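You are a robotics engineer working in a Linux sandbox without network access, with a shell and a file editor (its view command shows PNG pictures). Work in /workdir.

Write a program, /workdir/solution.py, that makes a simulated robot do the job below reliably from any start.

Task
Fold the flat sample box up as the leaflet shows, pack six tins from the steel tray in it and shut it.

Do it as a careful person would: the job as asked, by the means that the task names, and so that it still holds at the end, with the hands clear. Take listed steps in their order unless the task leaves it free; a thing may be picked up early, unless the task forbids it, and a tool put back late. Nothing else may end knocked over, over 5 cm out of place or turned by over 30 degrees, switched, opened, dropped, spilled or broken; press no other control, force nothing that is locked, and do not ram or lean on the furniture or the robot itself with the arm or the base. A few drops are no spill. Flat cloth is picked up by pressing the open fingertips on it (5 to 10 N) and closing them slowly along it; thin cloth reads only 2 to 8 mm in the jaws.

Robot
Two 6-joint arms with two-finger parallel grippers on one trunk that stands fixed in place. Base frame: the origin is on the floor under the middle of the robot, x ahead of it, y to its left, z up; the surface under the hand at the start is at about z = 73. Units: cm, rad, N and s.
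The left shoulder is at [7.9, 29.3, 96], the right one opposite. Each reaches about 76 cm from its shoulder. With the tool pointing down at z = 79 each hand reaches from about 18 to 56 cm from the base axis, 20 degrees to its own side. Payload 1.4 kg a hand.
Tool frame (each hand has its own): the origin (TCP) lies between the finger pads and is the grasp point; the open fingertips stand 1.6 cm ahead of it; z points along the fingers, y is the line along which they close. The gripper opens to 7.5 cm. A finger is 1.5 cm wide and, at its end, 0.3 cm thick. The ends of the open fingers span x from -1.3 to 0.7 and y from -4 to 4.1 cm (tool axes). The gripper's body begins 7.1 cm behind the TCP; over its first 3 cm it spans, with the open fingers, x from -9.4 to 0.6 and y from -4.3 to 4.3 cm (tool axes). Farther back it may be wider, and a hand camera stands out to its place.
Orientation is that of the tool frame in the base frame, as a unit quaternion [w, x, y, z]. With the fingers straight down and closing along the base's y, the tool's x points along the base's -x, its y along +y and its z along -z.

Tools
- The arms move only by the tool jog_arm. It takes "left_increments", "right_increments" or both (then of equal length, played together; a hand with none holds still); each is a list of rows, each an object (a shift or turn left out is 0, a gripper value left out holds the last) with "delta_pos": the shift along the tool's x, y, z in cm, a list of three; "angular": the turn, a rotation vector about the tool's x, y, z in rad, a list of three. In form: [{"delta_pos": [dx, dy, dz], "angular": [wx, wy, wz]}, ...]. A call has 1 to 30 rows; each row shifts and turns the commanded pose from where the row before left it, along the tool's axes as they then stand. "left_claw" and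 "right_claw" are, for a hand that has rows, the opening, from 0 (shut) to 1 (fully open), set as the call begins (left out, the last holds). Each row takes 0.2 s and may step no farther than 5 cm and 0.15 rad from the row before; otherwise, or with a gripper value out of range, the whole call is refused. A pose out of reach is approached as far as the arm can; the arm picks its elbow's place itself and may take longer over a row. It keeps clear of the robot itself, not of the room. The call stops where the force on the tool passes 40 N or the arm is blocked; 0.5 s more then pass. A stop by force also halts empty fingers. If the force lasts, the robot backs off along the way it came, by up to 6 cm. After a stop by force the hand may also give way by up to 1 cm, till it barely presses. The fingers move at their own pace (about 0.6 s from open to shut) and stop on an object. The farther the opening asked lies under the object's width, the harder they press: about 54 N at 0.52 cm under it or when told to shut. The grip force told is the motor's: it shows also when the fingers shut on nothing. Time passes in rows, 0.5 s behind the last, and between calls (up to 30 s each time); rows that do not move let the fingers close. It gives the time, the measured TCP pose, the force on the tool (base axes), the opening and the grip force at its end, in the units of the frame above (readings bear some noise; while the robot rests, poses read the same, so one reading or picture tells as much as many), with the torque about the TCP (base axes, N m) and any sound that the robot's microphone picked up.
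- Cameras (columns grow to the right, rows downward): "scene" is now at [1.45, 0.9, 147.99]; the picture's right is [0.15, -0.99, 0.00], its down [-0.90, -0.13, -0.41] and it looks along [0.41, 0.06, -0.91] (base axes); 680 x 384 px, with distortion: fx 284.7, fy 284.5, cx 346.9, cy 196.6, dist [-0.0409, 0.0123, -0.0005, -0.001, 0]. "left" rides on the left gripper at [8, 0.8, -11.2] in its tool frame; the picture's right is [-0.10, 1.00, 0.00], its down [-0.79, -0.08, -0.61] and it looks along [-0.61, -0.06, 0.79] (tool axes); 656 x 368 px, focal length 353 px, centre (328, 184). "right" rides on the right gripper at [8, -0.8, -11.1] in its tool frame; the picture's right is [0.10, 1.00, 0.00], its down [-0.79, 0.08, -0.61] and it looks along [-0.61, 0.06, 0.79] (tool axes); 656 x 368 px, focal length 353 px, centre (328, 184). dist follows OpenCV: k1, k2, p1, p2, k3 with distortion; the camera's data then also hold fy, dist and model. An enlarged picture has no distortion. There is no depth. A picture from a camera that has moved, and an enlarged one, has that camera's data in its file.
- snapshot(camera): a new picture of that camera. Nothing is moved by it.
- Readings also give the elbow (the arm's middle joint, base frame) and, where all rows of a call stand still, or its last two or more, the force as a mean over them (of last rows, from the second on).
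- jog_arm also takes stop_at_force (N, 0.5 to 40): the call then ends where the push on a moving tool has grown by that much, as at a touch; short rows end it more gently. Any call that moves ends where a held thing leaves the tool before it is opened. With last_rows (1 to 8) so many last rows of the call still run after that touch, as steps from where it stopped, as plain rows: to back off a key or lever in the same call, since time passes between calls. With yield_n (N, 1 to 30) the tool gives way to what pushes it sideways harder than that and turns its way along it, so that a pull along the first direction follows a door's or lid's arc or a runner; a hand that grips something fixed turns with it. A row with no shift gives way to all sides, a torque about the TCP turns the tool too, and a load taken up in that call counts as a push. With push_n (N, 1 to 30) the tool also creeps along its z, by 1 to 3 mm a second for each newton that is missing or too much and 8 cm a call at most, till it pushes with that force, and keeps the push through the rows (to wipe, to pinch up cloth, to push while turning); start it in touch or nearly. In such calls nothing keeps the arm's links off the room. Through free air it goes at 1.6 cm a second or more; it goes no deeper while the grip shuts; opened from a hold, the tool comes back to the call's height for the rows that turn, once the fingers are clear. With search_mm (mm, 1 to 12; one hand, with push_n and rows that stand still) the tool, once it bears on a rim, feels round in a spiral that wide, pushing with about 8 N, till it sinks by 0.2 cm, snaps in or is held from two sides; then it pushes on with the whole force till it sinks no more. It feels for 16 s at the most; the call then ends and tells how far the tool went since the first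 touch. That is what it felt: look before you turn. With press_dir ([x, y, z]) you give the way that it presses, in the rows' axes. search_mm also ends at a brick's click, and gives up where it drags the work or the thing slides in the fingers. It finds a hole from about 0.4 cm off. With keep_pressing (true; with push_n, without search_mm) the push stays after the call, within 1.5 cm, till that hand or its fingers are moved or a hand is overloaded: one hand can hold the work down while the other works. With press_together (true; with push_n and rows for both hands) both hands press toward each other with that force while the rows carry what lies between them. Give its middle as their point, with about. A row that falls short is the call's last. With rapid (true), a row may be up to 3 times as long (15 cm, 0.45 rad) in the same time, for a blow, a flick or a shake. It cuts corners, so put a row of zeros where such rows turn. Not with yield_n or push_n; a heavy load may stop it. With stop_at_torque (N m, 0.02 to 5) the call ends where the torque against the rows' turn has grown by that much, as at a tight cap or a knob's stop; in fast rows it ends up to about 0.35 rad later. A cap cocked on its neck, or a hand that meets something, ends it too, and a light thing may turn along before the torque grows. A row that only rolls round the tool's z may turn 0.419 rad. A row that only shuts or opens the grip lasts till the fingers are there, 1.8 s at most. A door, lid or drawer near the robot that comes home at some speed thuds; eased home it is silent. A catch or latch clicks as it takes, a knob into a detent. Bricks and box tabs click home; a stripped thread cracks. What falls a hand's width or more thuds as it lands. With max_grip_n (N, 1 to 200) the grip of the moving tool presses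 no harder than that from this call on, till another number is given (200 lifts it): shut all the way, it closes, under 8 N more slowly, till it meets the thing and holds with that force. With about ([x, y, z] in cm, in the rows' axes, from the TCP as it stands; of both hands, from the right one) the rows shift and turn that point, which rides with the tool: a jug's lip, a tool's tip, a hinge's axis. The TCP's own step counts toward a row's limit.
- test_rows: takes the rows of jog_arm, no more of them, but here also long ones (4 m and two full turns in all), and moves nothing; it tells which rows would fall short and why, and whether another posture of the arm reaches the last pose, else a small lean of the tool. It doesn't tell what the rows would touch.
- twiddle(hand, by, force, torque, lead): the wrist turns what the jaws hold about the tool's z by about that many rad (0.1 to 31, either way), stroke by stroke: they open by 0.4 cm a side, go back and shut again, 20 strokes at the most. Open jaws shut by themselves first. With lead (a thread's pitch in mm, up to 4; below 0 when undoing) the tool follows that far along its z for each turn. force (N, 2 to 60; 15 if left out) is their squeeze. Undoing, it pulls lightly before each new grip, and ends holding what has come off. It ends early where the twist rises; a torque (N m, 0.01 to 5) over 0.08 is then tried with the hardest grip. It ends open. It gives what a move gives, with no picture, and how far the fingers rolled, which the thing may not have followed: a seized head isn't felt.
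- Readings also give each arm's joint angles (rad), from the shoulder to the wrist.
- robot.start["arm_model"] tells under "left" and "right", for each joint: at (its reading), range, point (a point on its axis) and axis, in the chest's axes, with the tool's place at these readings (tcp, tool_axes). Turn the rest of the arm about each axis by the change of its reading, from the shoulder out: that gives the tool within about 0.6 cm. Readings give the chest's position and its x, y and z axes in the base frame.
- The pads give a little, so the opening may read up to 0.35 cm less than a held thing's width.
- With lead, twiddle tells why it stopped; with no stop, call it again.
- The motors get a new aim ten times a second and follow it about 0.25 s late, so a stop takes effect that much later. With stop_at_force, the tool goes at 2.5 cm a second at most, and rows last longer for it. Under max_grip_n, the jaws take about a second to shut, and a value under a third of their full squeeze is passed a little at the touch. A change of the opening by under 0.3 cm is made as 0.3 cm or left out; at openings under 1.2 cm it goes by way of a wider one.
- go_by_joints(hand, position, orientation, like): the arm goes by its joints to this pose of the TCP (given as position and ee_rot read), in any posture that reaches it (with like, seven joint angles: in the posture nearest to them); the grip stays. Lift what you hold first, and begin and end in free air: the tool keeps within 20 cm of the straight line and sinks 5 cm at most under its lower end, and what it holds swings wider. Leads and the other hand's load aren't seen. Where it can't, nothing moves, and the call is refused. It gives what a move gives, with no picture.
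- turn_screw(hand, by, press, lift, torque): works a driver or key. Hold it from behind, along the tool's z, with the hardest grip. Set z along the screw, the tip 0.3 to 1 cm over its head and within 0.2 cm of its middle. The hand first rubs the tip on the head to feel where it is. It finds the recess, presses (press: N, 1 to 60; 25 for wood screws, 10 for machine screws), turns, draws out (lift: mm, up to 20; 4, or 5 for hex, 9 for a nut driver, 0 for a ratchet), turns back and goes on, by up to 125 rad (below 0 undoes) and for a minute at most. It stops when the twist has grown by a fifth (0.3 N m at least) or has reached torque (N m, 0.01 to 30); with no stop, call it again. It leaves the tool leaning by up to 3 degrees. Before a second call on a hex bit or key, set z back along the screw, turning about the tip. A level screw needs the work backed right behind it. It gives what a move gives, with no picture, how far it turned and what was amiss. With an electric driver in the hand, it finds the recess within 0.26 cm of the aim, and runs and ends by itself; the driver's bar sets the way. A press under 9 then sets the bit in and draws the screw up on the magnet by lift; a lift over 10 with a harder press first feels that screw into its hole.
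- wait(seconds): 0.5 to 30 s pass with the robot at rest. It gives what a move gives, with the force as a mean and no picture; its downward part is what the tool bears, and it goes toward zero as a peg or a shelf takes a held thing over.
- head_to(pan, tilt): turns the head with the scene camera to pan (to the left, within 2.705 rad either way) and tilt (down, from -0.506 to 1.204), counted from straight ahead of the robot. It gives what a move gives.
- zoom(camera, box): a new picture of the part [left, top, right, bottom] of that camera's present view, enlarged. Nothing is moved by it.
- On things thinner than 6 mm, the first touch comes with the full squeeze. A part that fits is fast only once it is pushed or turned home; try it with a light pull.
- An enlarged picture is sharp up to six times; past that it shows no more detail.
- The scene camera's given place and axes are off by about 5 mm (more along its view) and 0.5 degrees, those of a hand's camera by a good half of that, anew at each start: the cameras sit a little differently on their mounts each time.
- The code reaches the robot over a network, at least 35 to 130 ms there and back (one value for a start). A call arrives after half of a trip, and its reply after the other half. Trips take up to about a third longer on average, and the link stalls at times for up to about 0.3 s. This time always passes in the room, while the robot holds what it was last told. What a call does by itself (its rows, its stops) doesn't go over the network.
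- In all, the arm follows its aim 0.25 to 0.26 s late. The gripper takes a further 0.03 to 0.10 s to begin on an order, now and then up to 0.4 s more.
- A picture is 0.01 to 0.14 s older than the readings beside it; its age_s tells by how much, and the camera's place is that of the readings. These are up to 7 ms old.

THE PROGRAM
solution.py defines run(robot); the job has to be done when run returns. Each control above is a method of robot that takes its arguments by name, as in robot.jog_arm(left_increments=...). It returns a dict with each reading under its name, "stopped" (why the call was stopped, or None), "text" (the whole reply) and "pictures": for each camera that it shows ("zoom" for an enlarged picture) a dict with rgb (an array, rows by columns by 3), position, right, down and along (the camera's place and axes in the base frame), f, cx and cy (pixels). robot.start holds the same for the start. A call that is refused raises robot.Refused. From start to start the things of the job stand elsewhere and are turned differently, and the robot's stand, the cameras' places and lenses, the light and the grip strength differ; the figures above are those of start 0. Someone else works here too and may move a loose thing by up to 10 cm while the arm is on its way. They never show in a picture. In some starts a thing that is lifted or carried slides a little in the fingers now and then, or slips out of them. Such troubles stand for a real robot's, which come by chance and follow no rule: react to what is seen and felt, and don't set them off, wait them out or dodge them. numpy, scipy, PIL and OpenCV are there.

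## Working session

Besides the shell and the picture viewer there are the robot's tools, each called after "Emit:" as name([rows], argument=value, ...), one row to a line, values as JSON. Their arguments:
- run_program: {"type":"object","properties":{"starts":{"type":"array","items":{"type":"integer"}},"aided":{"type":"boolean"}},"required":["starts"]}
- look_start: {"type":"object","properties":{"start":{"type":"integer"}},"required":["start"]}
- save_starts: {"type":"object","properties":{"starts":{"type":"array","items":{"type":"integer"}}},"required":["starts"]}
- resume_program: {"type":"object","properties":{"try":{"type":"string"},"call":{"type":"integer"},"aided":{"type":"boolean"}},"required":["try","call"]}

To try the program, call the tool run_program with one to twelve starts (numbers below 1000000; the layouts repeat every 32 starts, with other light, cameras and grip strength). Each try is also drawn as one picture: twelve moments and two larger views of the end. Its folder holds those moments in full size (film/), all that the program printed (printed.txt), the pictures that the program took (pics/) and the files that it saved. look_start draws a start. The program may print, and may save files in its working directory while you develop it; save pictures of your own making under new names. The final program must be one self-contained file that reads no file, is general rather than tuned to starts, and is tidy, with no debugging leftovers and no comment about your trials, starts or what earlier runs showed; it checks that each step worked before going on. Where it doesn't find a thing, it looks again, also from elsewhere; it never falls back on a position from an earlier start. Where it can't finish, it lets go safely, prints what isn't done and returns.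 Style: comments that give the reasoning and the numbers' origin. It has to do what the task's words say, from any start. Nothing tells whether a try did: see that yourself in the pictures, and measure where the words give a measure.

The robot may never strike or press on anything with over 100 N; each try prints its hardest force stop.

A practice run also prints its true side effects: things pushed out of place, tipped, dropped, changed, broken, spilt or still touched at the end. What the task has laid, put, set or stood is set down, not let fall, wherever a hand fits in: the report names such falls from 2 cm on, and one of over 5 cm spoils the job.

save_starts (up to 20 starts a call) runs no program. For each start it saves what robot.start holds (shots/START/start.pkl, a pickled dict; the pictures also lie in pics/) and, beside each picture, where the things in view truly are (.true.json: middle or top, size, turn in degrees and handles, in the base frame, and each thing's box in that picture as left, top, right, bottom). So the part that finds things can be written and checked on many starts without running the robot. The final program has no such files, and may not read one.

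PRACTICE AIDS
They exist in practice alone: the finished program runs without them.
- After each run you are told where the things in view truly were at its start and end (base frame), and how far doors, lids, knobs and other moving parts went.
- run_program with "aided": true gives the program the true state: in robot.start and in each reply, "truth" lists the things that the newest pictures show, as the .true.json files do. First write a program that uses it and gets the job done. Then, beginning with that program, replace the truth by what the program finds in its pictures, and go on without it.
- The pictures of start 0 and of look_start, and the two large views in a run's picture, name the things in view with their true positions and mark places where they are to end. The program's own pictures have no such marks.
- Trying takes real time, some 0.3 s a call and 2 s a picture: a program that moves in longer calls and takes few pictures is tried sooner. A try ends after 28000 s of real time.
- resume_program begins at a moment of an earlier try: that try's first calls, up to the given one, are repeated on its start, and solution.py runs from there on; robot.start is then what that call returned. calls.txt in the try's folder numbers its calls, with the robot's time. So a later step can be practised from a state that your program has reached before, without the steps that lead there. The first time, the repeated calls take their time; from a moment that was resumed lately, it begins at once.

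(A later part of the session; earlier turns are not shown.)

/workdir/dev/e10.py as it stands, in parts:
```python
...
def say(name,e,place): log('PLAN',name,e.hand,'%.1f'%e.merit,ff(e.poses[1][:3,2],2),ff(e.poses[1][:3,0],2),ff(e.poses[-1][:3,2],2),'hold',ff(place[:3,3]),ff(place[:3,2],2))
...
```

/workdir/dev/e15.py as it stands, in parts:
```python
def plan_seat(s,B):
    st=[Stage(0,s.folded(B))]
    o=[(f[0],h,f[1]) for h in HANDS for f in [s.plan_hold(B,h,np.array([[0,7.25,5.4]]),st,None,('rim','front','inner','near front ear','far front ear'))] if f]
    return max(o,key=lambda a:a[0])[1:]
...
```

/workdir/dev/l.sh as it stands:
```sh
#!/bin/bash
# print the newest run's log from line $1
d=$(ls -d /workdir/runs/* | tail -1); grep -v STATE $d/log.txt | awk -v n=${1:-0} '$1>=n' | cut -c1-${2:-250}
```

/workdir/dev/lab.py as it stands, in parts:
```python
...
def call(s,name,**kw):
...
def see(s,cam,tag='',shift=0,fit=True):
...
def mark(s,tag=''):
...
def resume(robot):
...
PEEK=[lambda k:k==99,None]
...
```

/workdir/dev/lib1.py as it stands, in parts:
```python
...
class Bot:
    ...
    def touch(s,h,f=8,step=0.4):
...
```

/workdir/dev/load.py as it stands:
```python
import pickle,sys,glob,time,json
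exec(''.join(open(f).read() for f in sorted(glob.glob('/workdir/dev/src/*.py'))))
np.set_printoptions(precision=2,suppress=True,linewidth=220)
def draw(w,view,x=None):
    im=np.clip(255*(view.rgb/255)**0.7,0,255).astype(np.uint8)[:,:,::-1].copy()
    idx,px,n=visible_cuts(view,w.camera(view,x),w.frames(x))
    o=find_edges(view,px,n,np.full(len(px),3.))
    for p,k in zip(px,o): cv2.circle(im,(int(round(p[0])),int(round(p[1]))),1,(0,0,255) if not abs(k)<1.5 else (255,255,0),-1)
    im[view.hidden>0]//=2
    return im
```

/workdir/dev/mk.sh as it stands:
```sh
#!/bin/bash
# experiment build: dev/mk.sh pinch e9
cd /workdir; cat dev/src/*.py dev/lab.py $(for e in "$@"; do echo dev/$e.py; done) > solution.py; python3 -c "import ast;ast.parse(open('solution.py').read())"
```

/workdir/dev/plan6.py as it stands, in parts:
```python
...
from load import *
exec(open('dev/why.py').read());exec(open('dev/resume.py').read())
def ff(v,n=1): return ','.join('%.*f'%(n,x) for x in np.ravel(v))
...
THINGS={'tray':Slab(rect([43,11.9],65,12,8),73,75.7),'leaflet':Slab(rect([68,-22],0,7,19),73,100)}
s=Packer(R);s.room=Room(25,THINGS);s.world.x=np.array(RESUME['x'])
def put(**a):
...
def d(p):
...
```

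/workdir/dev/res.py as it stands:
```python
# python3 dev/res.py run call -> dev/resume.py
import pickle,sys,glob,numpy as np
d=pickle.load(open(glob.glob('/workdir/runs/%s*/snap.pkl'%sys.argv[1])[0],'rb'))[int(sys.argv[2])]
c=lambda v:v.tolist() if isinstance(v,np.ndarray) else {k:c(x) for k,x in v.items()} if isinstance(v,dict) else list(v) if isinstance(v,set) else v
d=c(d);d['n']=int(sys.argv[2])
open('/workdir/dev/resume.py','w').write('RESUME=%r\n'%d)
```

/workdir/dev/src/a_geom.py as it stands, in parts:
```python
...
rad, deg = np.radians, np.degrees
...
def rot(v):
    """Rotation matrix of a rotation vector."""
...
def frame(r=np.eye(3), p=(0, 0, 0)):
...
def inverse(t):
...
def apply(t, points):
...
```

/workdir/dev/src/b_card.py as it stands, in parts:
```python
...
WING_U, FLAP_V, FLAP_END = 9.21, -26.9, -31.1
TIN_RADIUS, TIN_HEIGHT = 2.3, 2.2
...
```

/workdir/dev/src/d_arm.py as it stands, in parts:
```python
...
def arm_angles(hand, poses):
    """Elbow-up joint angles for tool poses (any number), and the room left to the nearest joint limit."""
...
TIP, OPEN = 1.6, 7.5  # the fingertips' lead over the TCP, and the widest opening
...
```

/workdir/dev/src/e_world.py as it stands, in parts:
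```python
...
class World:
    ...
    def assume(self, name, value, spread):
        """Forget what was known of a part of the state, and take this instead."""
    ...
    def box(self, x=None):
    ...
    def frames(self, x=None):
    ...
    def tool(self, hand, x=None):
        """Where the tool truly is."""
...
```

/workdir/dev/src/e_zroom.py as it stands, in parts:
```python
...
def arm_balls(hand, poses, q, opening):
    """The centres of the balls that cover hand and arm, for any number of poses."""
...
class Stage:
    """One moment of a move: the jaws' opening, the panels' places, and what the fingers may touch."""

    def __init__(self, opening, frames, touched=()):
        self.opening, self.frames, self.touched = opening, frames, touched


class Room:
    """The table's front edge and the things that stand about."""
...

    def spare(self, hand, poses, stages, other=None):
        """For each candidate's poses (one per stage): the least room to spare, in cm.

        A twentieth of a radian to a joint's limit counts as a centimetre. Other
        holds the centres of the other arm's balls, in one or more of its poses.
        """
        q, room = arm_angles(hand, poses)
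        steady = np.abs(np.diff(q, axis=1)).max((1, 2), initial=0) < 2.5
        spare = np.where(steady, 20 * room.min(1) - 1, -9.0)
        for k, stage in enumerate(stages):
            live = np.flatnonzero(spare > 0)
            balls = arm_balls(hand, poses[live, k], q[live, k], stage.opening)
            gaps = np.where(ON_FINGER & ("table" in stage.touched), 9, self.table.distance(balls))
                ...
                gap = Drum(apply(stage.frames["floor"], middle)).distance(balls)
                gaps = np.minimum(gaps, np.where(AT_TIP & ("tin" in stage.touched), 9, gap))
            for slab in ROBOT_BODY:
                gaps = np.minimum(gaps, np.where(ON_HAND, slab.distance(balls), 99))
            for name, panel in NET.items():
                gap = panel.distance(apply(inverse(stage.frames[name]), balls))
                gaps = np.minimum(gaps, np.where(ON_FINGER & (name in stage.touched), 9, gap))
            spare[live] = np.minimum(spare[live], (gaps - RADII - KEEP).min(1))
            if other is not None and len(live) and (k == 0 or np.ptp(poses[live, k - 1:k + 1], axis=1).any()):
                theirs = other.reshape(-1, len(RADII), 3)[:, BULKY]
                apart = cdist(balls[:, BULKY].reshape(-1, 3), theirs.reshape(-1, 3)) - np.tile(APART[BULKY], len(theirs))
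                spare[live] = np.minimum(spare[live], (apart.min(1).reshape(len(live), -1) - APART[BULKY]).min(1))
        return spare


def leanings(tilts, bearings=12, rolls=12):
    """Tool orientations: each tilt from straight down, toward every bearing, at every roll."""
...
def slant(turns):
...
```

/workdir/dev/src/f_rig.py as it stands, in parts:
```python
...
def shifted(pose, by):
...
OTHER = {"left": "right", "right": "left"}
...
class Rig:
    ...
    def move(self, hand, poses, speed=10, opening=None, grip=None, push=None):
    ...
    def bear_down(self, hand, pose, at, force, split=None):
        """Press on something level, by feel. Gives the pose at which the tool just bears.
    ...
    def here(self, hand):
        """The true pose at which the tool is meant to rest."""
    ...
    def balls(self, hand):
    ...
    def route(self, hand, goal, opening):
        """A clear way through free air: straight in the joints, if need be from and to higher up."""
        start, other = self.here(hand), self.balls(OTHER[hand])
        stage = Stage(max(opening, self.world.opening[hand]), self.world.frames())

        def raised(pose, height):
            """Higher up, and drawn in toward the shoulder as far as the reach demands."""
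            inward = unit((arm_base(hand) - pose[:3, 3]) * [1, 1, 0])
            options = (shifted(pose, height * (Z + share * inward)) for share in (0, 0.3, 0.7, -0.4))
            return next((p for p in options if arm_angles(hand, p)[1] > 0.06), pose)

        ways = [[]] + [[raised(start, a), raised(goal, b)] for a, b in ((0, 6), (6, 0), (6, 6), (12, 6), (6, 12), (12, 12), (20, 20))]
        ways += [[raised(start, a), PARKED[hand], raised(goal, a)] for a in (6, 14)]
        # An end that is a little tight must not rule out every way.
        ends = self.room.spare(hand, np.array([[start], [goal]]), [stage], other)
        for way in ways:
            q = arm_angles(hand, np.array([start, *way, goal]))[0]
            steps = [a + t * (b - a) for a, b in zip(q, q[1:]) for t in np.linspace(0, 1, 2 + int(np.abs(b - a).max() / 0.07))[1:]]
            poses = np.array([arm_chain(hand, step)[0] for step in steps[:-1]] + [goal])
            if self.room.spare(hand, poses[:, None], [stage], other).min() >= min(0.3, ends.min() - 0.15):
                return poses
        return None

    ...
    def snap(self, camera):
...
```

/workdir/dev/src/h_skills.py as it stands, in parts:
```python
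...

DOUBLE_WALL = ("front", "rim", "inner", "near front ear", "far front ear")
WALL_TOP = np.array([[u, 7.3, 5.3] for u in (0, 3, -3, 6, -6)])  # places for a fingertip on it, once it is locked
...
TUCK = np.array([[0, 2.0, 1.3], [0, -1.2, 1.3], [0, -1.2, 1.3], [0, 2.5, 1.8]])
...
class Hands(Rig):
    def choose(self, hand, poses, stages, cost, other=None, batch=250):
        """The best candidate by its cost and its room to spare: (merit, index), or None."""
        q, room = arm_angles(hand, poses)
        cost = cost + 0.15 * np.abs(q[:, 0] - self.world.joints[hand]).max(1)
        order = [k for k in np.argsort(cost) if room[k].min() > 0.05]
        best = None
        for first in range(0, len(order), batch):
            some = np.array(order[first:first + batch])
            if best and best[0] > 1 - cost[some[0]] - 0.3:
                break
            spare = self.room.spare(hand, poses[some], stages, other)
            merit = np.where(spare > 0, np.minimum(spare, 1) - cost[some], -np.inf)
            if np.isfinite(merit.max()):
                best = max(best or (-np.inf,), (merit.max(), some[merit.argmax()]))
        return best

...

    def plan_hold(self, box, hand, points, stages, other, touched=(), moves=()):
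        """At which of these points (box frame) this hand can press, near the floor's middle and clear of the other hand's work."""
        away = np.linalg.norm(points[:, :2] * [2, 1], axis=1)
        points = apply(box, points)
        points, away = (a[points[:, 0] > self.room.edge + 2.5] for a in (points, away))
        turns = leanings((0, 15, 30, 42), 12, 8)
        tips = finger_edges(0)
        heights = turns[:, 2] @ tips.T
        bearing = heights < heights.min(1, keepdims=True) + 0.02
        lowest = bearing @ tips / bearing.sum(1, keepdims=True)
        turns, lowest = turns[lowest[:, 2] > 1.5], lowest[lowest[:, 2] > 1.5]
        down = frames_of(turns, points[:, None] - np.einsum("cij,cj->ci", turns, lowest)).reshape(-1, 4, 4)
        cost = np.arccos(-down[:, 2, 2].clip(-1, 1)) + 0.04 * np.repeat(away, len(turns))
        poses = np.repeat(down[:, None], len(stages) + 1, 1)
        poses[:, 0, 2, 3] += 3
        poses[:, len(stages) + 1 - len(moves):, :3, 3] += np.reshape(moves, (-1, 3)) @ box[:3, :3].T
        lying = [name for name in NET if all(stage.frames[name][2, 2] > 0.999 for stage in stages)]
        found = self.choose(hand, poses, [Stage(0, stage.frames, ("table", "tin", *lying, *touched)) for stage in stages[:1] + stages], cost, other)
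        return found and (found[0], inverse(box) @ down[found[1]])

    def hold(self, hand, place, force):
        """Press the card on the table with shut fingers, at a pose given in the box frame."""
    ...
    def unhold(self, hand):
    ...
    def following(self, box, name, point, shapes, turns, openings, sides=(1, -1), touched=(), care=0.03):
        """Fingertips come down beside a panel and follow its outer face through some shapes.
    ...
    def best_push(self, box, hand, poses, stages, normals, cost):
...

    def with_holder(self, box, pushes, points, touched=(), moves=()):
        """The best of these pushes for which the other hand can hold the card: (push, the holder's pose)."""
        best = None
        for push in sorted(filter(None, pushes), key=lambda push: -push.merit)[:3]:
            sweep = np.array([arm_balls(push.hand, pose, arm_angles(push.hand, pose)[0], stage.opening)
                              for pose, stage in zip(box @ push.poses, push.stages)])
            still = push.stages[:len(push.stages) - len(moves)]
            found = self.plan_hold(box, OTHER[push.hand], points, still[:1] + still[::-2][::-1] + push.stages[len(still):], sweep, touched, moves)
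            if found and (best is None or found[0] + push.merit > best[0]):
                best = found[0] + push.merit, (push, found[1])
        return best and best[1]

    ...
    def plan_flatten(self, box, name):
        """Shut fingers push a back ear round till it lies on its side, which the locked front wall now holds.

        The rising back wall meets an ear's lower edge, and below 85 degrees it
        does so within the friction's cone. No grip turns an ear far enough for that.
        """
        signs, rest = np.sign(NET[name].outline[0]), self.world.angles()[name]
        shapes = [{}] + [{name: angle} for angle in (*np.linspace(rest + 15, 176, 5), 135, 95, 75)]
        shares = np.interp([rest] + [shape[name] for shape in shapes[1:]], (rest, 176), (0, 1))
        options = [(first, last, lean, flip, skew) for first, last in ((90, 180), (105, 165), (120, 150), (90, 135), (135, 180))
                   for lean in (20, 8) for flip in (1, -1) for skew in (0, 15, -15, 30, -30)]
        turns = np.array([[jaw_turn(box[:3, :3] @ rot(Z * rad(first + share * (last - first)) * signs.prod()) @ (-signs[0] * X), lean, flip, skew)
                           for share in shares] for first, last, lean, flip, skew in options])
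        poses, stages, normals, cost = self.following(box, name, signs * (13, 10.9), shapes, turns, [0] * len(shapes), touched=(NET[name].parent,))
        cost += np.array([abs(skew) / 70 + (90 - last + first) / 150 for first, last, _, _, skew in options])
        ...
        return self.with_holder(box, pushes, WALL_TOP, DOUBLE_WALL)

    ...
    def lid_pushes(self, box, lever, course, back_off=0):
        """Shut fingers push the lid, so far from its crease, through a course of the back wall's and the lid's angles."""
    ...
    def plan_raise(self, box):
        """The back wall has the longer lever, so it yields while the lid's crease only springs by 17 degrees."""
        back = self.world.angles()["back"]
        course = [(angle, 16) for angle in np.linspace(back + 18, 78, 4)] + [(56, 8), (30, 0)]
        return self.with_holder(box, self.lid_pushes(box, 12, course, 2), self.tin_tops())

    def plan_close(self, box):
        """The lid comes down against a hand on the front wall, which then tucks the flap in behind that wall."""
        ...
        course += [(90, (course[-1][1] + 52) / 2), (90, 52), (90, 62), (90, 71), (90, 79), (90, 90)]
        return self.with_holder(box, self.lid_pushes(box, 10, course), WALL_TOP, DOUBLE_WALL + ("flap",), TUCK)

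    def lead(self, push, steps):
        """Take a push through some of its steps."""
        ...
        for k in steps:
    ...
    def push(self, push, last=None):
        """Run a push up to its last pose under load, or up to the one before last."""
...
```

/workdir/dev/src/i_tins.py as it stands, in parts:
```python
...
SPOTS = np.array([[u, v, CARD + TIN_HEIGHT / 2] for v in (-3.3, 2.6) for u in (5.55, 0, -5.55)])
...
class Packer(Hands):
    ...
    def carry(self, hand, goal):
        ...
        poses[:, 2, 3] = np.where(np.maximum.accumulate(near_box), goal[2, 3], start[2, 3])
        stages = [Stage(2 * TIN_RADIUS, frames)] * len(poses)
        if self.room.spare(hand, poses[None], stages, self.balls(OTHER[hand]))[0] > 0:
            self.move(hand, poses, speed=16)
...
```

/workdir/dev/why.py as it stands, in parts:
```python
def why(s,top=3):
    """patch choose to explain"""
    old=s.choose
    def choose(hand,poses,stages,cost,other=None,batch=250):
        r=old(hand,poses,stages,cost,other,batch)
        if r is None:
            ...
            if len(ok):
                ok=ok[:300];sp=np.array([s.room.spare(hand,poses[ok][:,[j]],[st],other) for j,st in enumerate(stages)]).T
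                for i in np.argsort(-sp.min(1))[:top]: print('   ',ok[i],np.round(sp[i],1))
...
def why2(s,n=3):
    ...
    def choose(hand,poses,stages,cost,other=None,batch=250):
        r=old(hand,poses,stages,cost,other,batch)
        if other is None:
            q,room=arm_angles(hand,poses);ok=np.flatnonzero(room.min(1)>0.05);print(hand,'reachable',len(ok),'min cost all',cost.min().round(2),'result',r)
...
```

```bash
cd /workdir; python3 - <<'E'
p='dev/src/e_zroom.py';t=open(p).read()
t=t.replace('''    """One moment of a move: the jaws' opening, the panels' places, and what the fingers may touch."""

    def __init__(self, opening, frames, touched=()):
        self.opening, self.frames, self.touched = opening, frames, touched''','''    """One moment of a move: the jaws' opening, the panels' places, what the fingers may touch, and the other arm's balls."""

    def __init__(self, opening, frames, touched=(), other=None):
        self.opening, self.frames, self.touched, self.other = opening, frames, touched, other''')
t=t.replace("def spare(self, hand, poses, stages, other=None):","def spare(self, hand, poses, stages):")
t=t.replace(''' counts as a centimetre. Other
        holds the centres of the other arm's balls, in one or more of its poses.''',''' counts as a centimetre.''')
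t=t.replace('''            if other is not None and len(live) and (k == 0 or np.ptp(poses[live, k - 1:k + 1], axis=1).any()):
                theirs = other.reshape''','''            if stage.other is not None and len(live):
                theirs = stage.other.reshape''')
open(p,'w').write(t)
p='dev/src/f_rig.py';t=open(p).read()
t=t.replace('''        start, other = self.here(hand), self.balls(OTHER[hand])
        stage = Stage(max(opening, self.world.opening[hand]), self.world.frames())''','''        start = self.here(hand)
        stage = Stage(max(opening, self.world.opening[hand]), self.world.frames(), other=self.balls(OTHER[hand]))''').replace("[stage], other)","[stage])")
open(p,'w').write(t)
p='dev/src/i_tins.py';t=open(p).read()
t=t.replace("[Stage(2 * TIN_RADIUS, frames)]","[Stage(2 * TIN_RADIUS, frames, other=self.balls(OTHER[hand]))]").replace("stages, self.balls(OTHER[hand]))[0]","stages)[0]")
open(p,'w').write(t)
p='dev/src/h_skills.py';t=open(p).read()
t=t.replace("cost, other=None, batch=250)","cost, batch=250)").replace("poses[some], stages, other)","poses[some], stages)")
t=t.replace("def plan_hold(self, box, hand, points, stages, other, touched=(), moves=()):","def plan_hold(self, box, hand, points, stages, touched=(), moves=()):")
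t=t.replace('''[Stage(0, stage.frames, ("table", "tin", *lying, *touched)) for stage in stages[:1] + stages], cost, other)''','''[Stage(0, stage.frames, ("table", "tin", *lying, *touched), stage.other) for stage in stages[:1] + stages], cost)''')
t=t.replace('''            still = push.stages[:len(push.stages) - len(moves)]
            found = self.plan_hold(box, OTHER[push.hand], points, still[:1] + still[::-2][::-1] + push.stages[len(still):], sweep, touched, moves)
''','''            still = len(sweep) - len(moves)
            stages = [Stage(0, push.stages[0].frames, other=sweep[:still]), *push.stages[still - 1:0:-2]]
            stages += [Stage(0, push.stages[k].frames, other=sweep[k - 1:k + 1]) for k in range(still, len(sweep))]
            found = self.plan_hold(box, OTHER[push.hand], points, stages, touched, moves)
''')
t=t.replace('DOUBLE_WALL + ("flap",), TUCK)','DOUBLE_WALL + ("flap", "lid"), TUCK)')
open(p,'w').write(t)
for p in ('dev/why.py',):
    t=open(p).read();t=t.replace("cost,other=None,batch=250","cost,batch=250").replace("cost,other,batch","cost,batch").replace("[st],other)","[st])").replace("if other is None:","if stages[0].other is None:");open(p,'w').write(t)
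t=open('dev/e15.py').read().replace("st,None,(","st,(");open('dev/e15.py','w').write(t)
E
cat > dev/plan9.py <<'E'
from plan6 import *
s.room.packed=list(SPOTS)
for x,y,yaw in ((39.4,-26.7,3),(40,-22.5,6),(42,-20,10),(42,-14,10)):
    B=frame(rot(Z*rad(yaw)),[x,y,73]);print(x,y,yaw)
    put(back=8.5,lid=6);print('raise',d(s.plan_raise(B)))
    put(back=38,lid=6);p=s.plan_close(B);print('close',d(p),p and ff(p[1][:3,2],2))
why(s);s.plan_close(B)
E
python3 dev/plan9.py
```

```text
39.4 -26.7 3
raise ('r', np.float64(-0.0), '0.5,0.6,-0.6', '0.5,0.6,-0.6', '-1,3,4')
close ('r', np.float64(-0.1), '0.5,0.6,-0.6', '0.5,0.0,-0.9', '3,8,7') -0.04,-0.67,-0.74
40 -22.5 6
raise ('r', np.float64(0.0), '0.5,0.6,-0.6', '0.5,0.6,-0.6', '0,3,4')
close ('r', np.float64(0.2), '0.3,0.6,-0.8', '0.3,0.0,-1.0', '-7,8,7') 0.27,-0.61,-0.74
42 -20 10
raise ('r', np.float64(0.0), '0.5,0.6,-0.6', '0.5,0.6,-0.6', '-0,3,4')
close ('r', np.float64(0.2), '0.3,0.6,-0.8', '0.3,0.0,-1.0', '-7,8,7') 0.23,-0.63,-0.74
42 -14 10
raise ('r', np.float64(0.1), '0.3,0.7,-0.7', '0.3,0.7,-0.7', '0,2,4')
close ('r', np.float64(0.3), '0.3,0.7,-0.7', '0.3,0.0,-1.0', '-7,8,7') 0.23,-0.63,-0.74
left n 60 reachable 0 best room [-9.94 -9.27 -7.76 -5.77 -3.31 -1.91 -0.76 -0.02  0.15  0.14  0.14] q [ 1.24  1.48  0.24  1.94  2.18 -1.73]
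right ok (np.float64(0.3395101410816215), np.int64(2))
left ok (np.float64(-0.9572874866027932), np.int64(1350))
```

```bash
cd /workdir; cat > dev/e18.py <<'E'
def raise_back(s):
    e,place=s.plan_raise(s.world.box());h=e.hand;say('raise',e,place)
    poses=s.push(e);s.move(h,[*poses[-2:],shifted(poses[-1],-3*poses[-1][:3,2])]);see(s,'scene','free',0.3);s.unhold(OTHER[h]);mark(s,'raised')
def close(s):
    e,place=s.plan_close(s.world.box());h=e.hand;o=OTHER[h];say('close',e,place)
    s.hold(o,place,16);n=len(e.poses)
    poses=s.push(e,n-4);mark(s,'half')
    s.lead(e,[n-4-0]) if 0 else None
    held=s.held.pop(o);R=s.world.box()[:3,:3];base=s.world.box()@place
    s.move(o,[held,shifted(base,R@TUCK[0])],speed=7);s.peek(h,0)
    s.lead(e,[n-4,n-3]);s.snap(o);mark(s,'before tuck')
    s.move(o,shifted(base,R@TUCK[1]),speed=5);s.peek(h,0)
    s.lead(e,[n-2]);s.snap(o)
    s.move(o,shifted(base,R@TUCK[3]),speed=7);s.peek(h,0)
    s.lead(e,[n-1]);mark(s,'down')
    P=s.bear_down(h,poses[-1],apply(poses[-1],TIP*Z),12);s.peek(h,1);mark(s,'pressed')
    s.move(h,[P,shifted(P,3*Z)],speed=4);s.peek(h,1);s.move(h,shifted(P,12*Z),speed=8);s.peek(h,1);s.snap(o)
def main(robot,S):
    s=resume(robot);S.append(s);PEEK[0]=lambda k:True;PEEK[1]='scene'
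    s.world.assume('back',8.5,1)
    raise_back(s);close(s)
E
dev/mk.sh resume e10 e18
```

```text
(no output)
```

Emit:
resume_program(try="047_start10", call=797, aided=true)

```text
start 10: the program ran to its end; ended at 1156 s after 62 calls; force stops 0; side effects: none; picture: runs/049_start10/film.png
truly, at the start (base frame, cm): flat sample box middle [38.3, -23.4, 73.1], turned -177.0 degrees; tin middle [41.4, 8.4, 74.5], turned 61.0 degrees; flat sample box inside top [38.3, -23.5, 73.3], turned -177.0 degrees; tin middle [51.5, 12.2, 74.5], turned 38.0 degrees; tin middle [37.7, 18.5, 74.5], turned 130.0 degrees; tin middle [48.3, 5.3, 74.5], turned 15.0 degrees; tin middle [44.6, 15.3, 74.5], turned 84.0 degrees; tin middle [34.5, 11.6, 74.5], turned 107.0 degrees; flat sample box front wall middle [37.8, -13.3, 73.1], turned to -0.0 degrees (shut 90.0, open 0.0); flat sample box wall top middle [37.7, -10.5, 73.1], turned to -0.0 degrees (shut 90.0, open 0.0); flat sample box inner wall middle [37.5, -7.7, 73.1], turned to -0.0 degrees (shut 90.0, open 0.0); flat sample box right front ear middle [25.7, -13.8, 73.1], turned to -0.0 degrees (shut 90.0, open 0.0); flat sample box right side middle [26.2, -24.0, 73.1], turned to 0.0 degrees (shut 90.0, open 0.0); flat sample box left front ear middle [49.9, -12.5, 73.1], turned to -0.0 degrees (shut 90.0, open 0.0); flat sample box left side middle [50.4, -22.8, 73.1], turned to 0.0 degrees (shut 90.0, open 0.0); flat sample box back wall middle [38.8, -33.5, 73.1], turned to -0.0 degrees (shut 90.0, open 0.0)
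truly, at the end (base frame, cm): flat sample box middle [39.6, -26.9, 73.1], turned -177.0 degrees; tin middle [44.5, -30.2, 74.4], turned 60.0 degrees; flat sample box inside top [39.6, -27.1, 73.3], turned -177.0 degrees; tin middle [39.8, -30.3, 74.4], turned -30.0 degrees; tin middle [34.0, -30.4, 74.4], turned 99.0 degrees; tin middle [44.2, -23.9, 74.4], turned 25.0 degrees; tin middle [39.7, -24.5, 74.4], turned -49.0 degrees; tin middle [33.7, -24.6, 74.4], turned -1.0 degrees; flat sample box wall top middle [39.2, -19.6, 78.1], turned to 86.2 degrees (shut 90.0, open 0.0); flat sample box lid flap middle [39.9, -32.4, 90.1], turned to 95.9 degrees (shut 90.0, open 0.0); flat sample box front wall middle [39.2, -19.2, 75.6], turned to 89.4 degrees (shut 90.0, open 0.0); flat sample box inner wall middle [39.2, -20.0, 75.7], turned to 92.9 degrees (shut 90.0, open 0.0); flat sample box right side middle [29.9, -27.4, 75.6], turned to 89.5 degrees (shut 90.0, open 0.0); flat sample box lid middle [40.1, -36.0, 83.9], turned to 53.3 degrees (shut 90.0, open 0.0); flat sample box right lid wing middle [30.9, -34.6, 83.7], turned to 92.7 degrees (shut 90.0, open 0.0); flat sample box left lid wing middle [49.0, -33.7, 83.7], turned to 94.1 degrees (shut 90.0, open 0.0)
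truly, parts that move: flat sample box front wall turns from 90 (shut) to 0 (open) degrees: -0 at the start, -0 to 90.2 on the way, 89.4 at the end; flat sample box wall top turns from 90 (shut) to 0 (open) degrees: -0 at the start, -0 to 86.2 on the way, 86.2 at the end; flat sample box inner wall turns from 90 (shut) to 0 (open) degrees: -0 at the start, -0 to 93 on the way, 92.9 at the end; flat sample box right front ear turns from 90 (shut) to 0 (open) degrees: -0 at the start, -0 to -0 on the way, -0 at the end; flat sample box right side turns from 90 (shut) to 0 (open) degrees: 0 at the start, 0 to 89.5 on the way, 89.5 at the end; flat sample box left front ear turns from 90 (shut) to 0 (open) degrees: -0 at the start, -0 to -0 on the way, -0 at the end; flat sample box left side turns from 90 (shut) to 0 (open) degrees: 0 at the start, 0 to 89.5 on the way, 89.5 at the end; flat sample box back wall turns from 90 (shut) to 0 (open) degrees: -0 at the start, -0 to 90.5 on the way, 50.2 at the end
```

```bash
cd /workdir; dev/l.sh 772 330 | sed "s/ front ear/F/g;s/ back ear/B/g;s/'//g;s/: /=/g;s/, / /g;s/\(front\|rim\|inner\|nearF\|farF\|near\|far\)=[0-9.]* \?//g" | grep -v "LOOK check" | cut -c1-150
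```

```text
797 PLAN raise right 0.0 0.50,0.61,-0.61 -0.87,0.35,-0.35 0.50,0.61,-0.61 hold -0.6,3.0,4.1 0.23,-0.45,-0.87
798 r tip -2.2,-28.0,5.5 z 0.49,0.61,-0.62 e -0.5,0.2,0.2 F -4,7,2 M -0.05,0.06,0.03 w 0.0 16
800 r tip -0.4,-26.0,1.1 z 0.50,0.61,-0.62 e -0.3,0.0,0.0 F -3,3,3 M -0.05,0.04,0.02 w 0.0 16
801 r tip 0.0,-21.8,9.2 z 0.49,0.61,-0.62 e -0.4,-0.1,-0.5 F 2,-6,-1 M -0.04,0.03,0.03 w 0.0 16
802 PEEK 39.4,-26.6,3.0 {flap=94.8 lid=14.9 near wing=92.7 }
803 r tip 0.0,-17.8,13.7 z 0.50,0.61,-0.61 e -0.3,-0.2,-0.4 F 1,-6,-2 M -0.01,0.05,0.03 w 0.0 16
804 PEEK 39.4,-26.6,3.0 {flap=94.8 lid=18.2 near wing=92.7 }
805 r tip -0.1,-13.3,16.1 z 0.50,0.62,-0.61 e -0.3,-0.2,-0.3 F 3,-6,-0 M -0.09,0.04,0.02 w 0.0 16
806 PEEK 39.4,-26.6,3.0 {flap=94.8 lid=18.1 near wing=92.7 }
807 r tip -0.1,-8.2,17.2 z 0.50,0.62,-0.60 e -0.3,0.0,-0.0 F 3,-5,-0 M -0.01,0.02,0.03 w 0.0 16
808 PEEK 39.4,-26.6,3.0 {flap=94.8 lid=17.9 near wing=92.7 }
809 r tip -1.7,-24.8,9.1 z 0.50,0.61,-0.61 e -0.2,0.2,0.2 F -3,5,1 M -0.02,-0.06,-0.04 w 0.0 16
810 LOOK free False 32/105 box 38.8,-26.4,0.0,0.0,0.0,3.2 true 39.4,-26.6,3.0 {(90 89.4) (87 86.2) (93 92.9) back=(9 None) lid=(7 6.2) flap=(95 94.8) 
811 l tip 0.1,2.5,5.1 z 0.22,-0.45,-0.87 e 0.1,0.2,-0.4 F -3,7,-1 M -0.09,-0.07,-0.01 w 0.0 38
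811 MARK raised
811 PLAN close right -4.1 0.26,0.55,-0.79 -0.97,0.15,-0.21 0.26,-0.00,-0.97 hold -6.0,8.2,6.7 -0.04,-0.67,-0.74
812 l tip -6.1,7.3,8.2 z -0.04,-0.66,-0.75 e -0.1,0.2,-0.3 F 1,-6,-2 M 0.07,0.01,0.02 w 0.0 38
814 l tip -6.2,7.3,5.9 z -0.04,-0.67,-0.74 e -0.1,0.2,-0.1 F -0,-2,1 M 0.08,0.04,0.00 w 0.0 37
815 l tip -6.2,7.2,5.3 z -0.04,-0.67,-0.74 e -0.1,0.1,0.1 F -1,1,4 M 0.05,0.05,0.04 w 0.0 37
816 l tip -6.0,7.0,5.3 z -0.03,-0.68,-0.73 e 0.0,-0.1,0.4 F -2,2,2 M 0.02,-0.06,0.07 w 0.0 37
817 l tip -6.0,6.9,5.3 z -0.03,-0.68,-0.73 e 0.0,-0.2,0.6 F -2,4,6 M 0.07,0.07,0.03 w 0.0 38
818 l tip -5.9,6.6,5.3 z -0.03,-0.69,-0.72 e 0.1,-0.5,0.9 F -2,6,6 M 0.03,0.04,0.02 w 0.0 37
819 l tip -6.4,7.2,4.5 z -0.05,-0.67,-0.74 e 1.7,-4.9,5.1 F -1,-0,15 M -0.16,0.06,0.02 w 0.0 37
820 r tip -1.1,-27.1,5.6 z 0.27,0.55,-0.79 e -0.2,0.0,0.1 F -6,8,1 M -0.04,-0.07,-0.03 w 0.0 17
822 r tip -0.4,-25.0,0.8 z 0.25,0.55,-0.79 e -0.4,0.1,0.1 F -3,2,1 M 0.00,0.02,-0.01 w 0.0 16
823 r tip 0.0,-22.9,3.6 z 0.25,0.55,-0.79 e -0.4,0.0,-0.2 F 3,-5,-2 M 0.03,0.03,0.02 w 0.0 17
824 PEEK 39.6,-27.0,3.0 {lid=5.7 flap=94.8 near wing=92.7 far wing=94.1}
825 r tip -0.0,-14.0,13.6 z 0.27,0.55,-0.79 e -0.4,-0.1,-0.2 F 4,-4,-1 M -0.03,-0.04,0.01 w 0.0 16
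826 PEEK 39.6,-27.0,3.0 {lid=11.3 flap=94.8 near wing=92.7 far wing=94.1}
827 r tip 0.2,-4.2,14.6 z 0.26,0.47,-0.85 e -0.2,-0.1,-0.1 F 5,-5,-0 M 0.07,0.01,0.05 w 0.0 16
828 PEEK 39.6,-27.0,3.0 {lid=22.5 flap=94.8 near wing=92.7 back=90.5}
829 r tip 0.2,-2.0,13.4 z 0.27,0.35,-0.90 e -0.0,-0.2,0.1 F 5,-3,-0 M 0.05,0.06,0.06 w 0.0 16
830 PEEK 39.6,-27.0,3.0 {lid=37.3 flap=94.8 near wing=92.7 back=90.5 nearB=91.3}
831 r tip 0.1,-0.0,11.6 z 0.26,0.23,-0.94 e 0.1,-0.1,0.1 F 2,-2,1 M 0.02,-0.01,0.06 w 0.0 16
832 PEEK 39.6,-27.0,3.0 {lid=52.4 flap=94.8 near wing=92.7 back=90.5 nearB=91.3 }
832 MARK half
833 l tip -6.1,9.2,6.6 z -0.04,-0.67,-0.74 e 0.1,0.1,-0.2 F 2,-4,-3 M -0.04,0.01,0.04 w 0.0 37
834 PEEK 39.6,-26.9,3.0 {lid=52.9 flap=94.8 near wing=92.7 back=90.5 nearB=91.3 }
835 r tip 0.0,1.1,10.3 z 0.26,0.15,-0.95 e 0.0,0.1,0.3 F 0,-1,3 M 0.06,0.03,0.02 w 0.0 16
836 PEEK 39.6,-26.9,3.0 {lid=61.5 flap=94.8 near wing=92.7 back=90.5 nearB=91.3}
837 r tip -0.0,1.8,8.6 z 0.26,0.09,-0.96 e 0.1,0.2,0.2 F 3,-1,2 M -0.03,0.06,0.03 w 0.0 16
838 PEEK 39.6,-26.9,3.0 {lid=72.1 flap=94.8 near wing=92.7 back=90.5 nearB=91.3}
839 MARK before tuck
840 l tip -6.0,6.1,6.8 z -0.04,-0.67,-0.74 e 0.0,0.2,-0.1 F -2,6,2 M -0.05,0.01,-0.08 w 0.0 37
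841 PEEK 39.6,-26.9,3.0 {lid=72.2 flap=103.2 near wing=92.7 back=90.5}
842 r tip -0.0,2.1,7.4 z 0.25,0.01,-0.97 e 0.1,0.1,0.3 F 1,-2,4 M 0.00,0.08,0.03 w 0.0 16
843 PEEK 39.6,-26.9,3.0 {lid=79.0 flap=102.3 near wing=92.7 back=90.5}
845 l tip -6.1,9.7,7.0 z -0.04,-0.67,-0.75 e -0.0,0.1,-0.3 F 3,-5,-4 M 0.09,0.05,0.08 w 0.0 38
846 PEEK 39.6,-26.9,3.0 {lid=79.1 flap=97.0 near wing=92.7 back=90.5}
847 r tip -0.1,2.4,5.4 z 0.26,-0.00,-0.97 e 0.1,0.2,0.3 F 2,-1,4 M 0.03,0.07,0.05 w 0.0 16
848 PEEK 39.6,-26.9,3.0 {lid=90.6 flap=96.0 near wing=92.7 back=90.5 }
848 MARK down
849 r tip -0.1,2.4,5.4 z 0.27,-0.00,-0.96 e -0.0,0.0,0.1 F 5,-0,-0 M -0.11,0.06,-0.01 w 0.0 16
850 r tip -0.1,2.4,5.3 z 0.27,-0.00,-0.96 e -0.0,0.0,0.3 F -0,-1,3 M -0.06,0.07,-0.00 w 0.0 16
851 r tip -0.1,2.4,5.1 z 0.27,-0.00,-0.96 e -0.1,0.0,0.2 F 0,-0,4 M -0.01,0.05,0.00 w 0.0 16
852 r tip -0.1,2.3,5.0 z 0.27,-0.01,-0.96 e -0.1,0.0,0.4 F -1,-0,11 M 0.01,0.13,0.00 w 0.0 16
853 r tip -0.2,2.3,5.0 z 0.26,-0.01,-0.96 e 0.9,0.1,0.6 F -1,-0,12 M -0.03,0.02,-0.03 w 0.0 16
854 PEEK 39.6,-26.9,3.0 {lid=92.3 flap=96.0 near wing=92.7 back=90.5 }
854 MARK pressed
855 r tip -0.4,2.4,7.9 z 0.26,-0.00,-0.97 e -0.3,0.0,-0.1 F 1,-1,-3 M 0.01,-0.06,0.03 w 0.0 17
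856 PEEK 39.6,-26.9,3.0 {lid=81.1 flap=96.0 near wing=92.7 back=86.5}
857 r tip -0.4,2.3,16.8 z 0.25,-0.00,-0.97 e -0.4,-0.0,-0.2 F 1,-0,-3 M -0.04,-0.02,0.02 w 0.0 17
858 PEEK 39.6,-26.9,3.0 {flap=95.9 lid=53.3 near wing=92.7 }
```

```bash
cd /workdir
python3 dev/res.py 049 854; cat > dev/e19.py <<'E'
def main(robot,S):
    s=resume(robot);S.append(s);PEEK[0]=lambda k:True;PEEK[1]='scene';h='right'
    P=s.world.tool(h);R=s.world.box()[:3,:3]
    for i in range(5): s.call('wait',seconds=30)
    s.move(h,[P,shifted(P,3*Z)],speed=4);s.peek(h,1);s.move(h,shifted(P,6*Z-2*R[:,1]),speed=4);s.peek(h,1);s.move(h,shifted(P,14*Z-8*R[:,1]),speed=4);s.peek(h,1)
E
dev/mk.sh resume e10 e19
```

```text
(no output)
```

Emit:
resume_program(try="049_start10", call=854, aided=true)

```text
start 10: the program ran to its end; ended at 1313 s after 11 calls; force stops 0; side effects: none; picture: runs/050_start10/film.png
truly, at the start (base frame, cm): flat sample box middle [38.3, -23.4, 73.1], turned -177.0 degrees; tin middle [41.4, 8.4, 74.5], turned 61.0 degrees; flat sample box inside top [38.3, -23.5, 73.3], turned -177.0 degrees; tin middle [51.5, 12.2, 74.5], turned 38.0 degrees; tin middle [37.7, 18.5, 74.5], turned 130.0 degrees; tin middle [48.3, 5.3, 74.5], turned 15.0 degrees; tin middle [44.6, 15.3, 74.5], turned 84.0 degrees; tin middle [34.5, 11.6, 74.5], turned 107.0 degrees; flat sample box front wall middle [37.8, -13.3, 73.1], turned to -0.0 degrees (shut 90.0, open 0.0); flat sample box wall top middle [37.7, -10.5, 73.1], turned to -0.0 degrees (shut 90.0, open 0.0); flat sample box inner wall middle [37.5, -7.7, 73.1], turned to -0.0 degrees (shut 90.0, open 0.0); flat sample box right front ear middle [25.7, -13.8, 73.1], turned to -0.0 degrees (shut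 90.0, open 0.0); flat sample box right side middle [26.2, -24.0, 73.1], turned to 0.0 degrees (shut 90.0, open 0.0); flat sample box left front ear middle [49.9, -12.5, 73.1], turned to -0.0 degrees (shut 90.0, open 0.0); flat sample box left side middle [50.4, -22.8, 73.1], turned to 0.0 degrees (shut 90.0, open 0.0); flat sample box back wall middle [38.8, -33.5, 73.1], turned to -0.0 degrees (shut 90.0, open 0.0)
truly, at the end (base frame, cm): flat sample box middle [39.5, -26.9, 73.1], turned -177.0 degrees; tin middle [44.4, -30.2, 74.4], turned 60.0 degrees; flat sample box inside top [39.5, -27.1, 73.3], turned -177.0 degrees; tin middle [39.7, -30.2, 74.4], turned -30.0 degrees; tin middle [33.9, -30.4, 74.4], turned 99.0 degrees; tin middle [44.1, -23.8, 74.4], turned 24.0 degrees; tin middle [39.6, -24.4, 74.4], turned -49.0 degrees; tin middle [33.6, -24.6, 74.4], turned -1.0 degrees; flat sample box lid flap middle [39.7, -30.9, 89.6], turned to 96.0 degrees (shut 90.0, open 0.0); flat sample box wall top middle [39.1, -19.6, 78.1], turned to 86.1 degrees (shut 90.0, open 0.0); flat sample box front wall middle [39.1, -19.2, 75.6], turned to 89.4 degrees (shut 90.0, open 0.0); flat sample box inner wall middle [39.1, -19.9, 75.7], turned to 93.1 degrees (shut 90.0, open 0.0); flat sample box lid middle [39.9, -35.1, 83.8], turned to 57.2 degrees (shut 90.0, open 0.0); flat sample box right side middle [29.8, -27.4, 75.6], turned to 89.6 degrees (shut 90.0, open 0.0); flat sample box right lid wing middle [30.6, -33.7, 83.4], turned to 90.9 degrees (shut 90.0, open 0.0); flat sample box left lid wing middle [48.9, -32.8, 83.4], turned to 94.0 degrees (shut 90.0, open 0.0)
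truly, parts that move: flat sample box front wall turns from 90 (shut) to 0 (open) degrees: -0 at the start, -0 to 90.2 on the way, 89.4 at the end; flat sample box wall top turns from 90 (shut) to 0 (open) degrees: -0 at the start, -0 to 86.2 on the way, 86.1 at the end; flat sample box inner wall turns from 90 (shut) to 0 (open) degrees: -0 at the start, -0 to 93.1 on the way, 93.1 at the end; flat sample box right front ear turns from 90 (shut) to 0 (open) degrees: -0 at the start, -0 to -0 on the way, -0 at the end; flat sample box right side turns from 90 (shut) to 0 (open) degrees: 0 at the start, 0 to 89.6 on the way, 89.6 at the end; flat sample box left front ear turns from 90 (shut) to 0 (open) degrees: -0 at the start, -0 to -0 on the way, -0 at the end; flat sample box left side turns from 90 (shut) to 0 (open) degrees: 0 at the start, 0 to 89 on the way, 89 at the end; flat sample box back wall turns from 90 (shut) to 0 (open) degrees: -0 at the start, -0 to 90.5 on the way, 52.6 at the end
```

```bash
cd /workdir; dev/l.sh 772 330 | sed "s/ front ear/F/g;s/ back ear/B/g;s/'//g;s/: /=/g;s/, / /g;s/\(front\|rim\|inner\|nearF\|farF\|near\|far\)=[0-9.]* \?//g" | grep -v "LOOK check" | cut -c1-150; tail -3 runs/049_start10/calls.txt | cut -c1-200; ls runs/049_start10/pics | tail -8
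```

```text
860 r tip -0.5,2.3,7.9 z 0.26,-0.01,-0.96 e -0.3,0.0,-0.1 F 0,0,-2 M -0.01,-0.01,-0.01 w 0.0 16
861 PEEK 39.5,-26.9,3.0 {lid=81.6 flap=96.1 near wing=90.9 far wing=94.0 back=86.5}
862 r tip -0.6,0.5,10.8 z 0.26,-0.01,-0.97 e -0.3,0.1,-0.1 F 3,1,-3 M -0.03,-0.03,-0.09 w 0.0 16
863 PEEK 39.5,-26.9,3.0 {lid=66.4 flap=96.1 near wing=90.9 far wing=94.0 back=83.6 }
864 r tip -0.5,-5.6,18.8 z 0.26,-0.01,-0.96 e -0.3,0.1,-0.1 F 1,1,-2 M -0.01,-0.06,-0.06 w 0.0 16
865 PEEK 39.5,-26.9,3.0 {flap=96.0 lid=57.2 near wing=90.9 far wing=94.0}
857 1156.2 s jog_arm
858 1156.3 s snapshot
859 1156.4 s snapshot
927_scene.json
927_scene.png
929_scene.json
929_scene.png
931_scene.json
931_scene.png
932_left.json
932_left.png
```

```bash
cd /workdir
python3 - <<'E'
p='dev/src/h_skills.py';t=open(p).read()
a=t.index("    def plan_close(");b=t.index("    def lead(")
t=t[:a]+'''    def plan_wings(self, box):
        """Both hands squeeze the wings in and carry the lid down by them, till the sides have taken them over.

        Only the wings' rubbing on the sides keeps the lid shut, so they are
        creased no more than halfway and must be held in. The lid bends as the back
        wall rises, which turns the force downward: a level one would slide the box.
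        """
        angles = self.world.angles()
        shapes = [{}] + [{wing: angles[wing] + share * (WING_IN - angles[wing]) for wing in WINGS} for share in (0.3, 0.6, 0.85, 1)]
        for share, lid in ((0.2, 3), (0.4, 6), (0.65, 10), (0.85, 17), (0.97, 26), (1, 37), (1, 48), (1, 59)):
            shapes.append({**shapes[4], "back": angles["back"] + share * (88 - angles["back"]), "lid": angles["lid"] + lid * (66 - angles["lid"]) / 59})
        turns = leanings((8, 16, 26, 36, 46), 16, 12)[:, None]
        ways = {}
        for wing, s in zip(WINGS, (1, -1)):
            poses, stages, normals, cost = self.following(box, wing, (s * (WING_U + 2.8), -23.3), shapes, turns, [0] * len(shapes),
                                                          touched=("lid", "flap"), care=0.01)
            # Where the finger's side meets the lid's edge first, its tip would let the wing stand out.
            gap = np.max([-apply(inverse(stages[k].frames[wing]), poses[:, k, :3, 3] + TIP * poses[:, k, :3, 2])[:, 2] for k in (5, 9, 11, 12)], 0)
            away = [frame(p=box[:3, :3] @ [2.5 * s, 0, z]) @ poses[:, -1] for z in (0.5, 5)]
            good = gap < 0.85
            ways[wing] = (np.concatenate([poses, np.stack(away, 1)], 1)[good], stages + stages[-1:] * 2, normals, (cost + gap + slant(turns[:, 0]) / 2)[good])
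        plans = []
        for first, second in (WINGS, WINGS[::-1]):
            right = self.best_push(box, "right", *ways[first])
            if right:
                poses, stages, normals, cost = ways[second]
                stages = [Stage(0, stage.frames, stage.touched, balls) for stage, balls in zip(stages, self.sweep(box, right))]
                left = self.best_push(box, "left", poses, stages, normals, cost)
                plans += [(right, left)] if left else []
        return max(plans, key=lambda pair: pair[0].merit + pair[1].merit, default=None)

    def plan_close(self, box):
        """One hand presses the lid shut, while the other tucks the flap in behind the front wall."""
        course = [(88, lid) for lid in (max(self.world.angles()["lid"], 68), 71, 79, 90)]
        return self.with_holder(box, self.lid_pushes(box, 10, course), WALL_TOP[:3], DOUBLE_WALL + ("flap", "lid"), TUCK)

'''+t[b:]
t=t.replace('''            sweep = np.array([arm_balls(push.hand, pose, arm_angles(push.hand, pose)[0], stage.opening)
                              for pose, stage in zip(box @ push.poses, push.stages)])
''','''            sweep = self.sweep(box, push)
''')
t=t.replace('''    def with_holder(''','''    def sweep(self, box, push):
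        return np.array([arm_balls(push.hand, pose, arm_angles(push.hand, pose)[0], stage.opening)
                         for pose, stage in zip(box @ push.poses, push.stages)])

    def with_holder(''')
t=t.replace('''DOUBLE_WALL = (''','''WINGS, WING_IN = ("far wing", "near wing"), 97  # a wing enters from 85 degrees on
DOUBLE_WALL = (''')
t=t.replace("np.linspace(back + 18, 78, 4)] + [(56, 8), (30, 0)]","np.linspace(back + 18, 91, 4)] + [(64, 8), (36, 0)]")
open(p,'w').write(t)
E
cat > dev/plan9.py <<'E'
from plan6 import *
s.room.packed=list(SPOTS);s.room.things={'leaflet':THINGS['leaflet']}
put(back=50,lid=7,**{'far wing':38,'near wing':38})
for x,y,yaw in ((40,-22.5,6),(40,-16,6),(40,-12,6),(38,-12,-10),(40,-18,20),(40,-12,20),(40,-22,35),(40,-16,35),(44,-12,35),(40,-20,55)):
    B=frame(rot(Z*rad(yaw)),[x,y,73]);t=time.time();p=s.plan_wings(B)
    print(x,y,yaw,p and [(e.hand[0],round(e.merit,1),ff(e.poses[5][:3,3],0),ff(e.poses[5][:3,2],1),ff(e.poses[5][:3,0],1)) for e in p],round(time.time()-t,1))
E
python3 dev/plan9.py
```

```text
40 -22.5 6 None 0.7
40 -16 6 None 0.7
40 -12 6 None 0.7
38 -12 -10 None 0.6
40 -18 20 None 0.7
40 -12 20 None 0.7
40 -22 35 None 0.7
40 -16 35 None 0.7
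44 -12 35 None 0.7
40 -20 55 None 0.7
```

```bash
cd /workdir; cat > dev/plan9.py <<'E'
from plan6 import *
s.room.packed=list(SPOTS);s.room.things={'leaflet':THINGS['leaflet']}
put(back=50,lid=7,**{'far wing':38,'near wing':38});why2(s,2);why(s,2)
for x,y,yaw in ((40,-14,20),):
    B=frame(rot(Z*rad(yaw)),[x,y,73]);t=time.time();p=s.plan_wings(B)
E
python3 dev/plan9.py | cut -c1-250
```

```text
right reachable 0 min cost all 0.58 result None
right n 215 reachable 0 best room [-0.47 -0.15  0.15  0.22  0.28  0.3   0.28  0.21  0.14  0.08  0.07  0.08  0.11  0.15 -0.16 -0.39] q [0.23 1.21 0.24 1.57 2.19 1.24]
right reachable 54 min cost all 0.66 result (np.float64(0.1587241249365895), np.int64(86))
   86 0.69 [ 0.31  0.31 -0.9 ] [-0.05  0.95  0.31] [3.7 4.5 4.5 4.1 3.5 3.5 3.  2.4 1.5 1.1 1.8 2.3 2.4 1.6 1.7 2. ] 9 [(1.12, 'near wing', [-0.9, -8.3, 0.0]), (2.01, 'lid', [-0.9, -8.3, 0.0])]
   126 0.69 [ 0.59 -0.   -0.81] [-0.4   0.87 -0.29] [ 2.8  2.4  3.4  4.1  4.6  4.3  4.6  3.7  2.8  2.1  0.4 -1.3 -2.3 -2.5 -4.9 -1.6] 14 [(-4.9, 'plate', [8.1, -12.4, 0.0]), (2.86, 'near', [0.5, 1.4, 1.0])]
right ok (np.float64(0.1587241249365895), np.int64(86))
left n 215 reachable 0 best room [-1.1  -1.54 -0.89 -0.9  -0.91 -0.92 -0.9  -0.89 -0.86 -0.83 -0.81 -0.79 -0.78 -0.77 -0.73 -0.73] q [0.72 1.51 0.24 0.64 1.25 2.94]
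```

```bash
cd /workdir; cat > dev/plan9.py <<'E'
from plan6 import *
s.room.packed=list(SPOTS);s.room.things={};s.room.edge=25;s.room.table=Room(25,{}).table
put(back=50,lid=7,**{'far wing':38,'near wing':38})
for yaw in (-90,-60,-30,0,30,50,70,90):
  print('yaw',yaw)
  for x in (35,39,43):
    row=[]
    for y in (-24,-18,-12,-6):
        B=frame(rot(Z*rad(yaw)),[x,y,73]);p=s.plan_wings(B);row.append('%5.1f'%(p[0].merit+p[1].merit) if p else '    -')
    print('   x',x,*row)
E
time python3 dev/plan9.py | cut -c1-250
```

```text
yaw -90
   x 35  -0.4  -0.3  -0.2  -0.2
   x 39   0.4   0.6   0.7   0.7
   x 43   0.2   0.6   0.7   0.7
yaw -60
   x 35     -     -     -     -
   x 39     -     -     -     -
   x 43   0.2   0.4   0.4   0.5
yaw -30
   x 35     -     -     -     -
   x 39     -     -     -     -
   x 43     -  -0.7  -0.5  -0.2
yaw 0
   x 35     -     -     -     -
   x 39     -     -     -     -
   x 43     -     -     -     -
yaw 30
   x 35     -     -     -  -0.7
   x 39     -     -     -     -
   x 43     -     -     -     -
yaw 50
   x 35     -  -0.7  -0.2   0.2
   x 39     -     -  -0.2  -0.2
   x 43     -     -     -     -
yaw 70
   x 35  -0.3  -0.2   0.2   0.5
   x 39     -   0.0   0.2   0.5
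   x 43     -     -  -0.0   0.2
yaw 90
   x 35  -0.2   0.1   0.3   0.3
   x 39   0.2   0.5   0.6   0.6
   x 43   0.0   0.4   0.6   0.6
real	1m9.008s
user	1m23.960s
sys	0m4.788s
```

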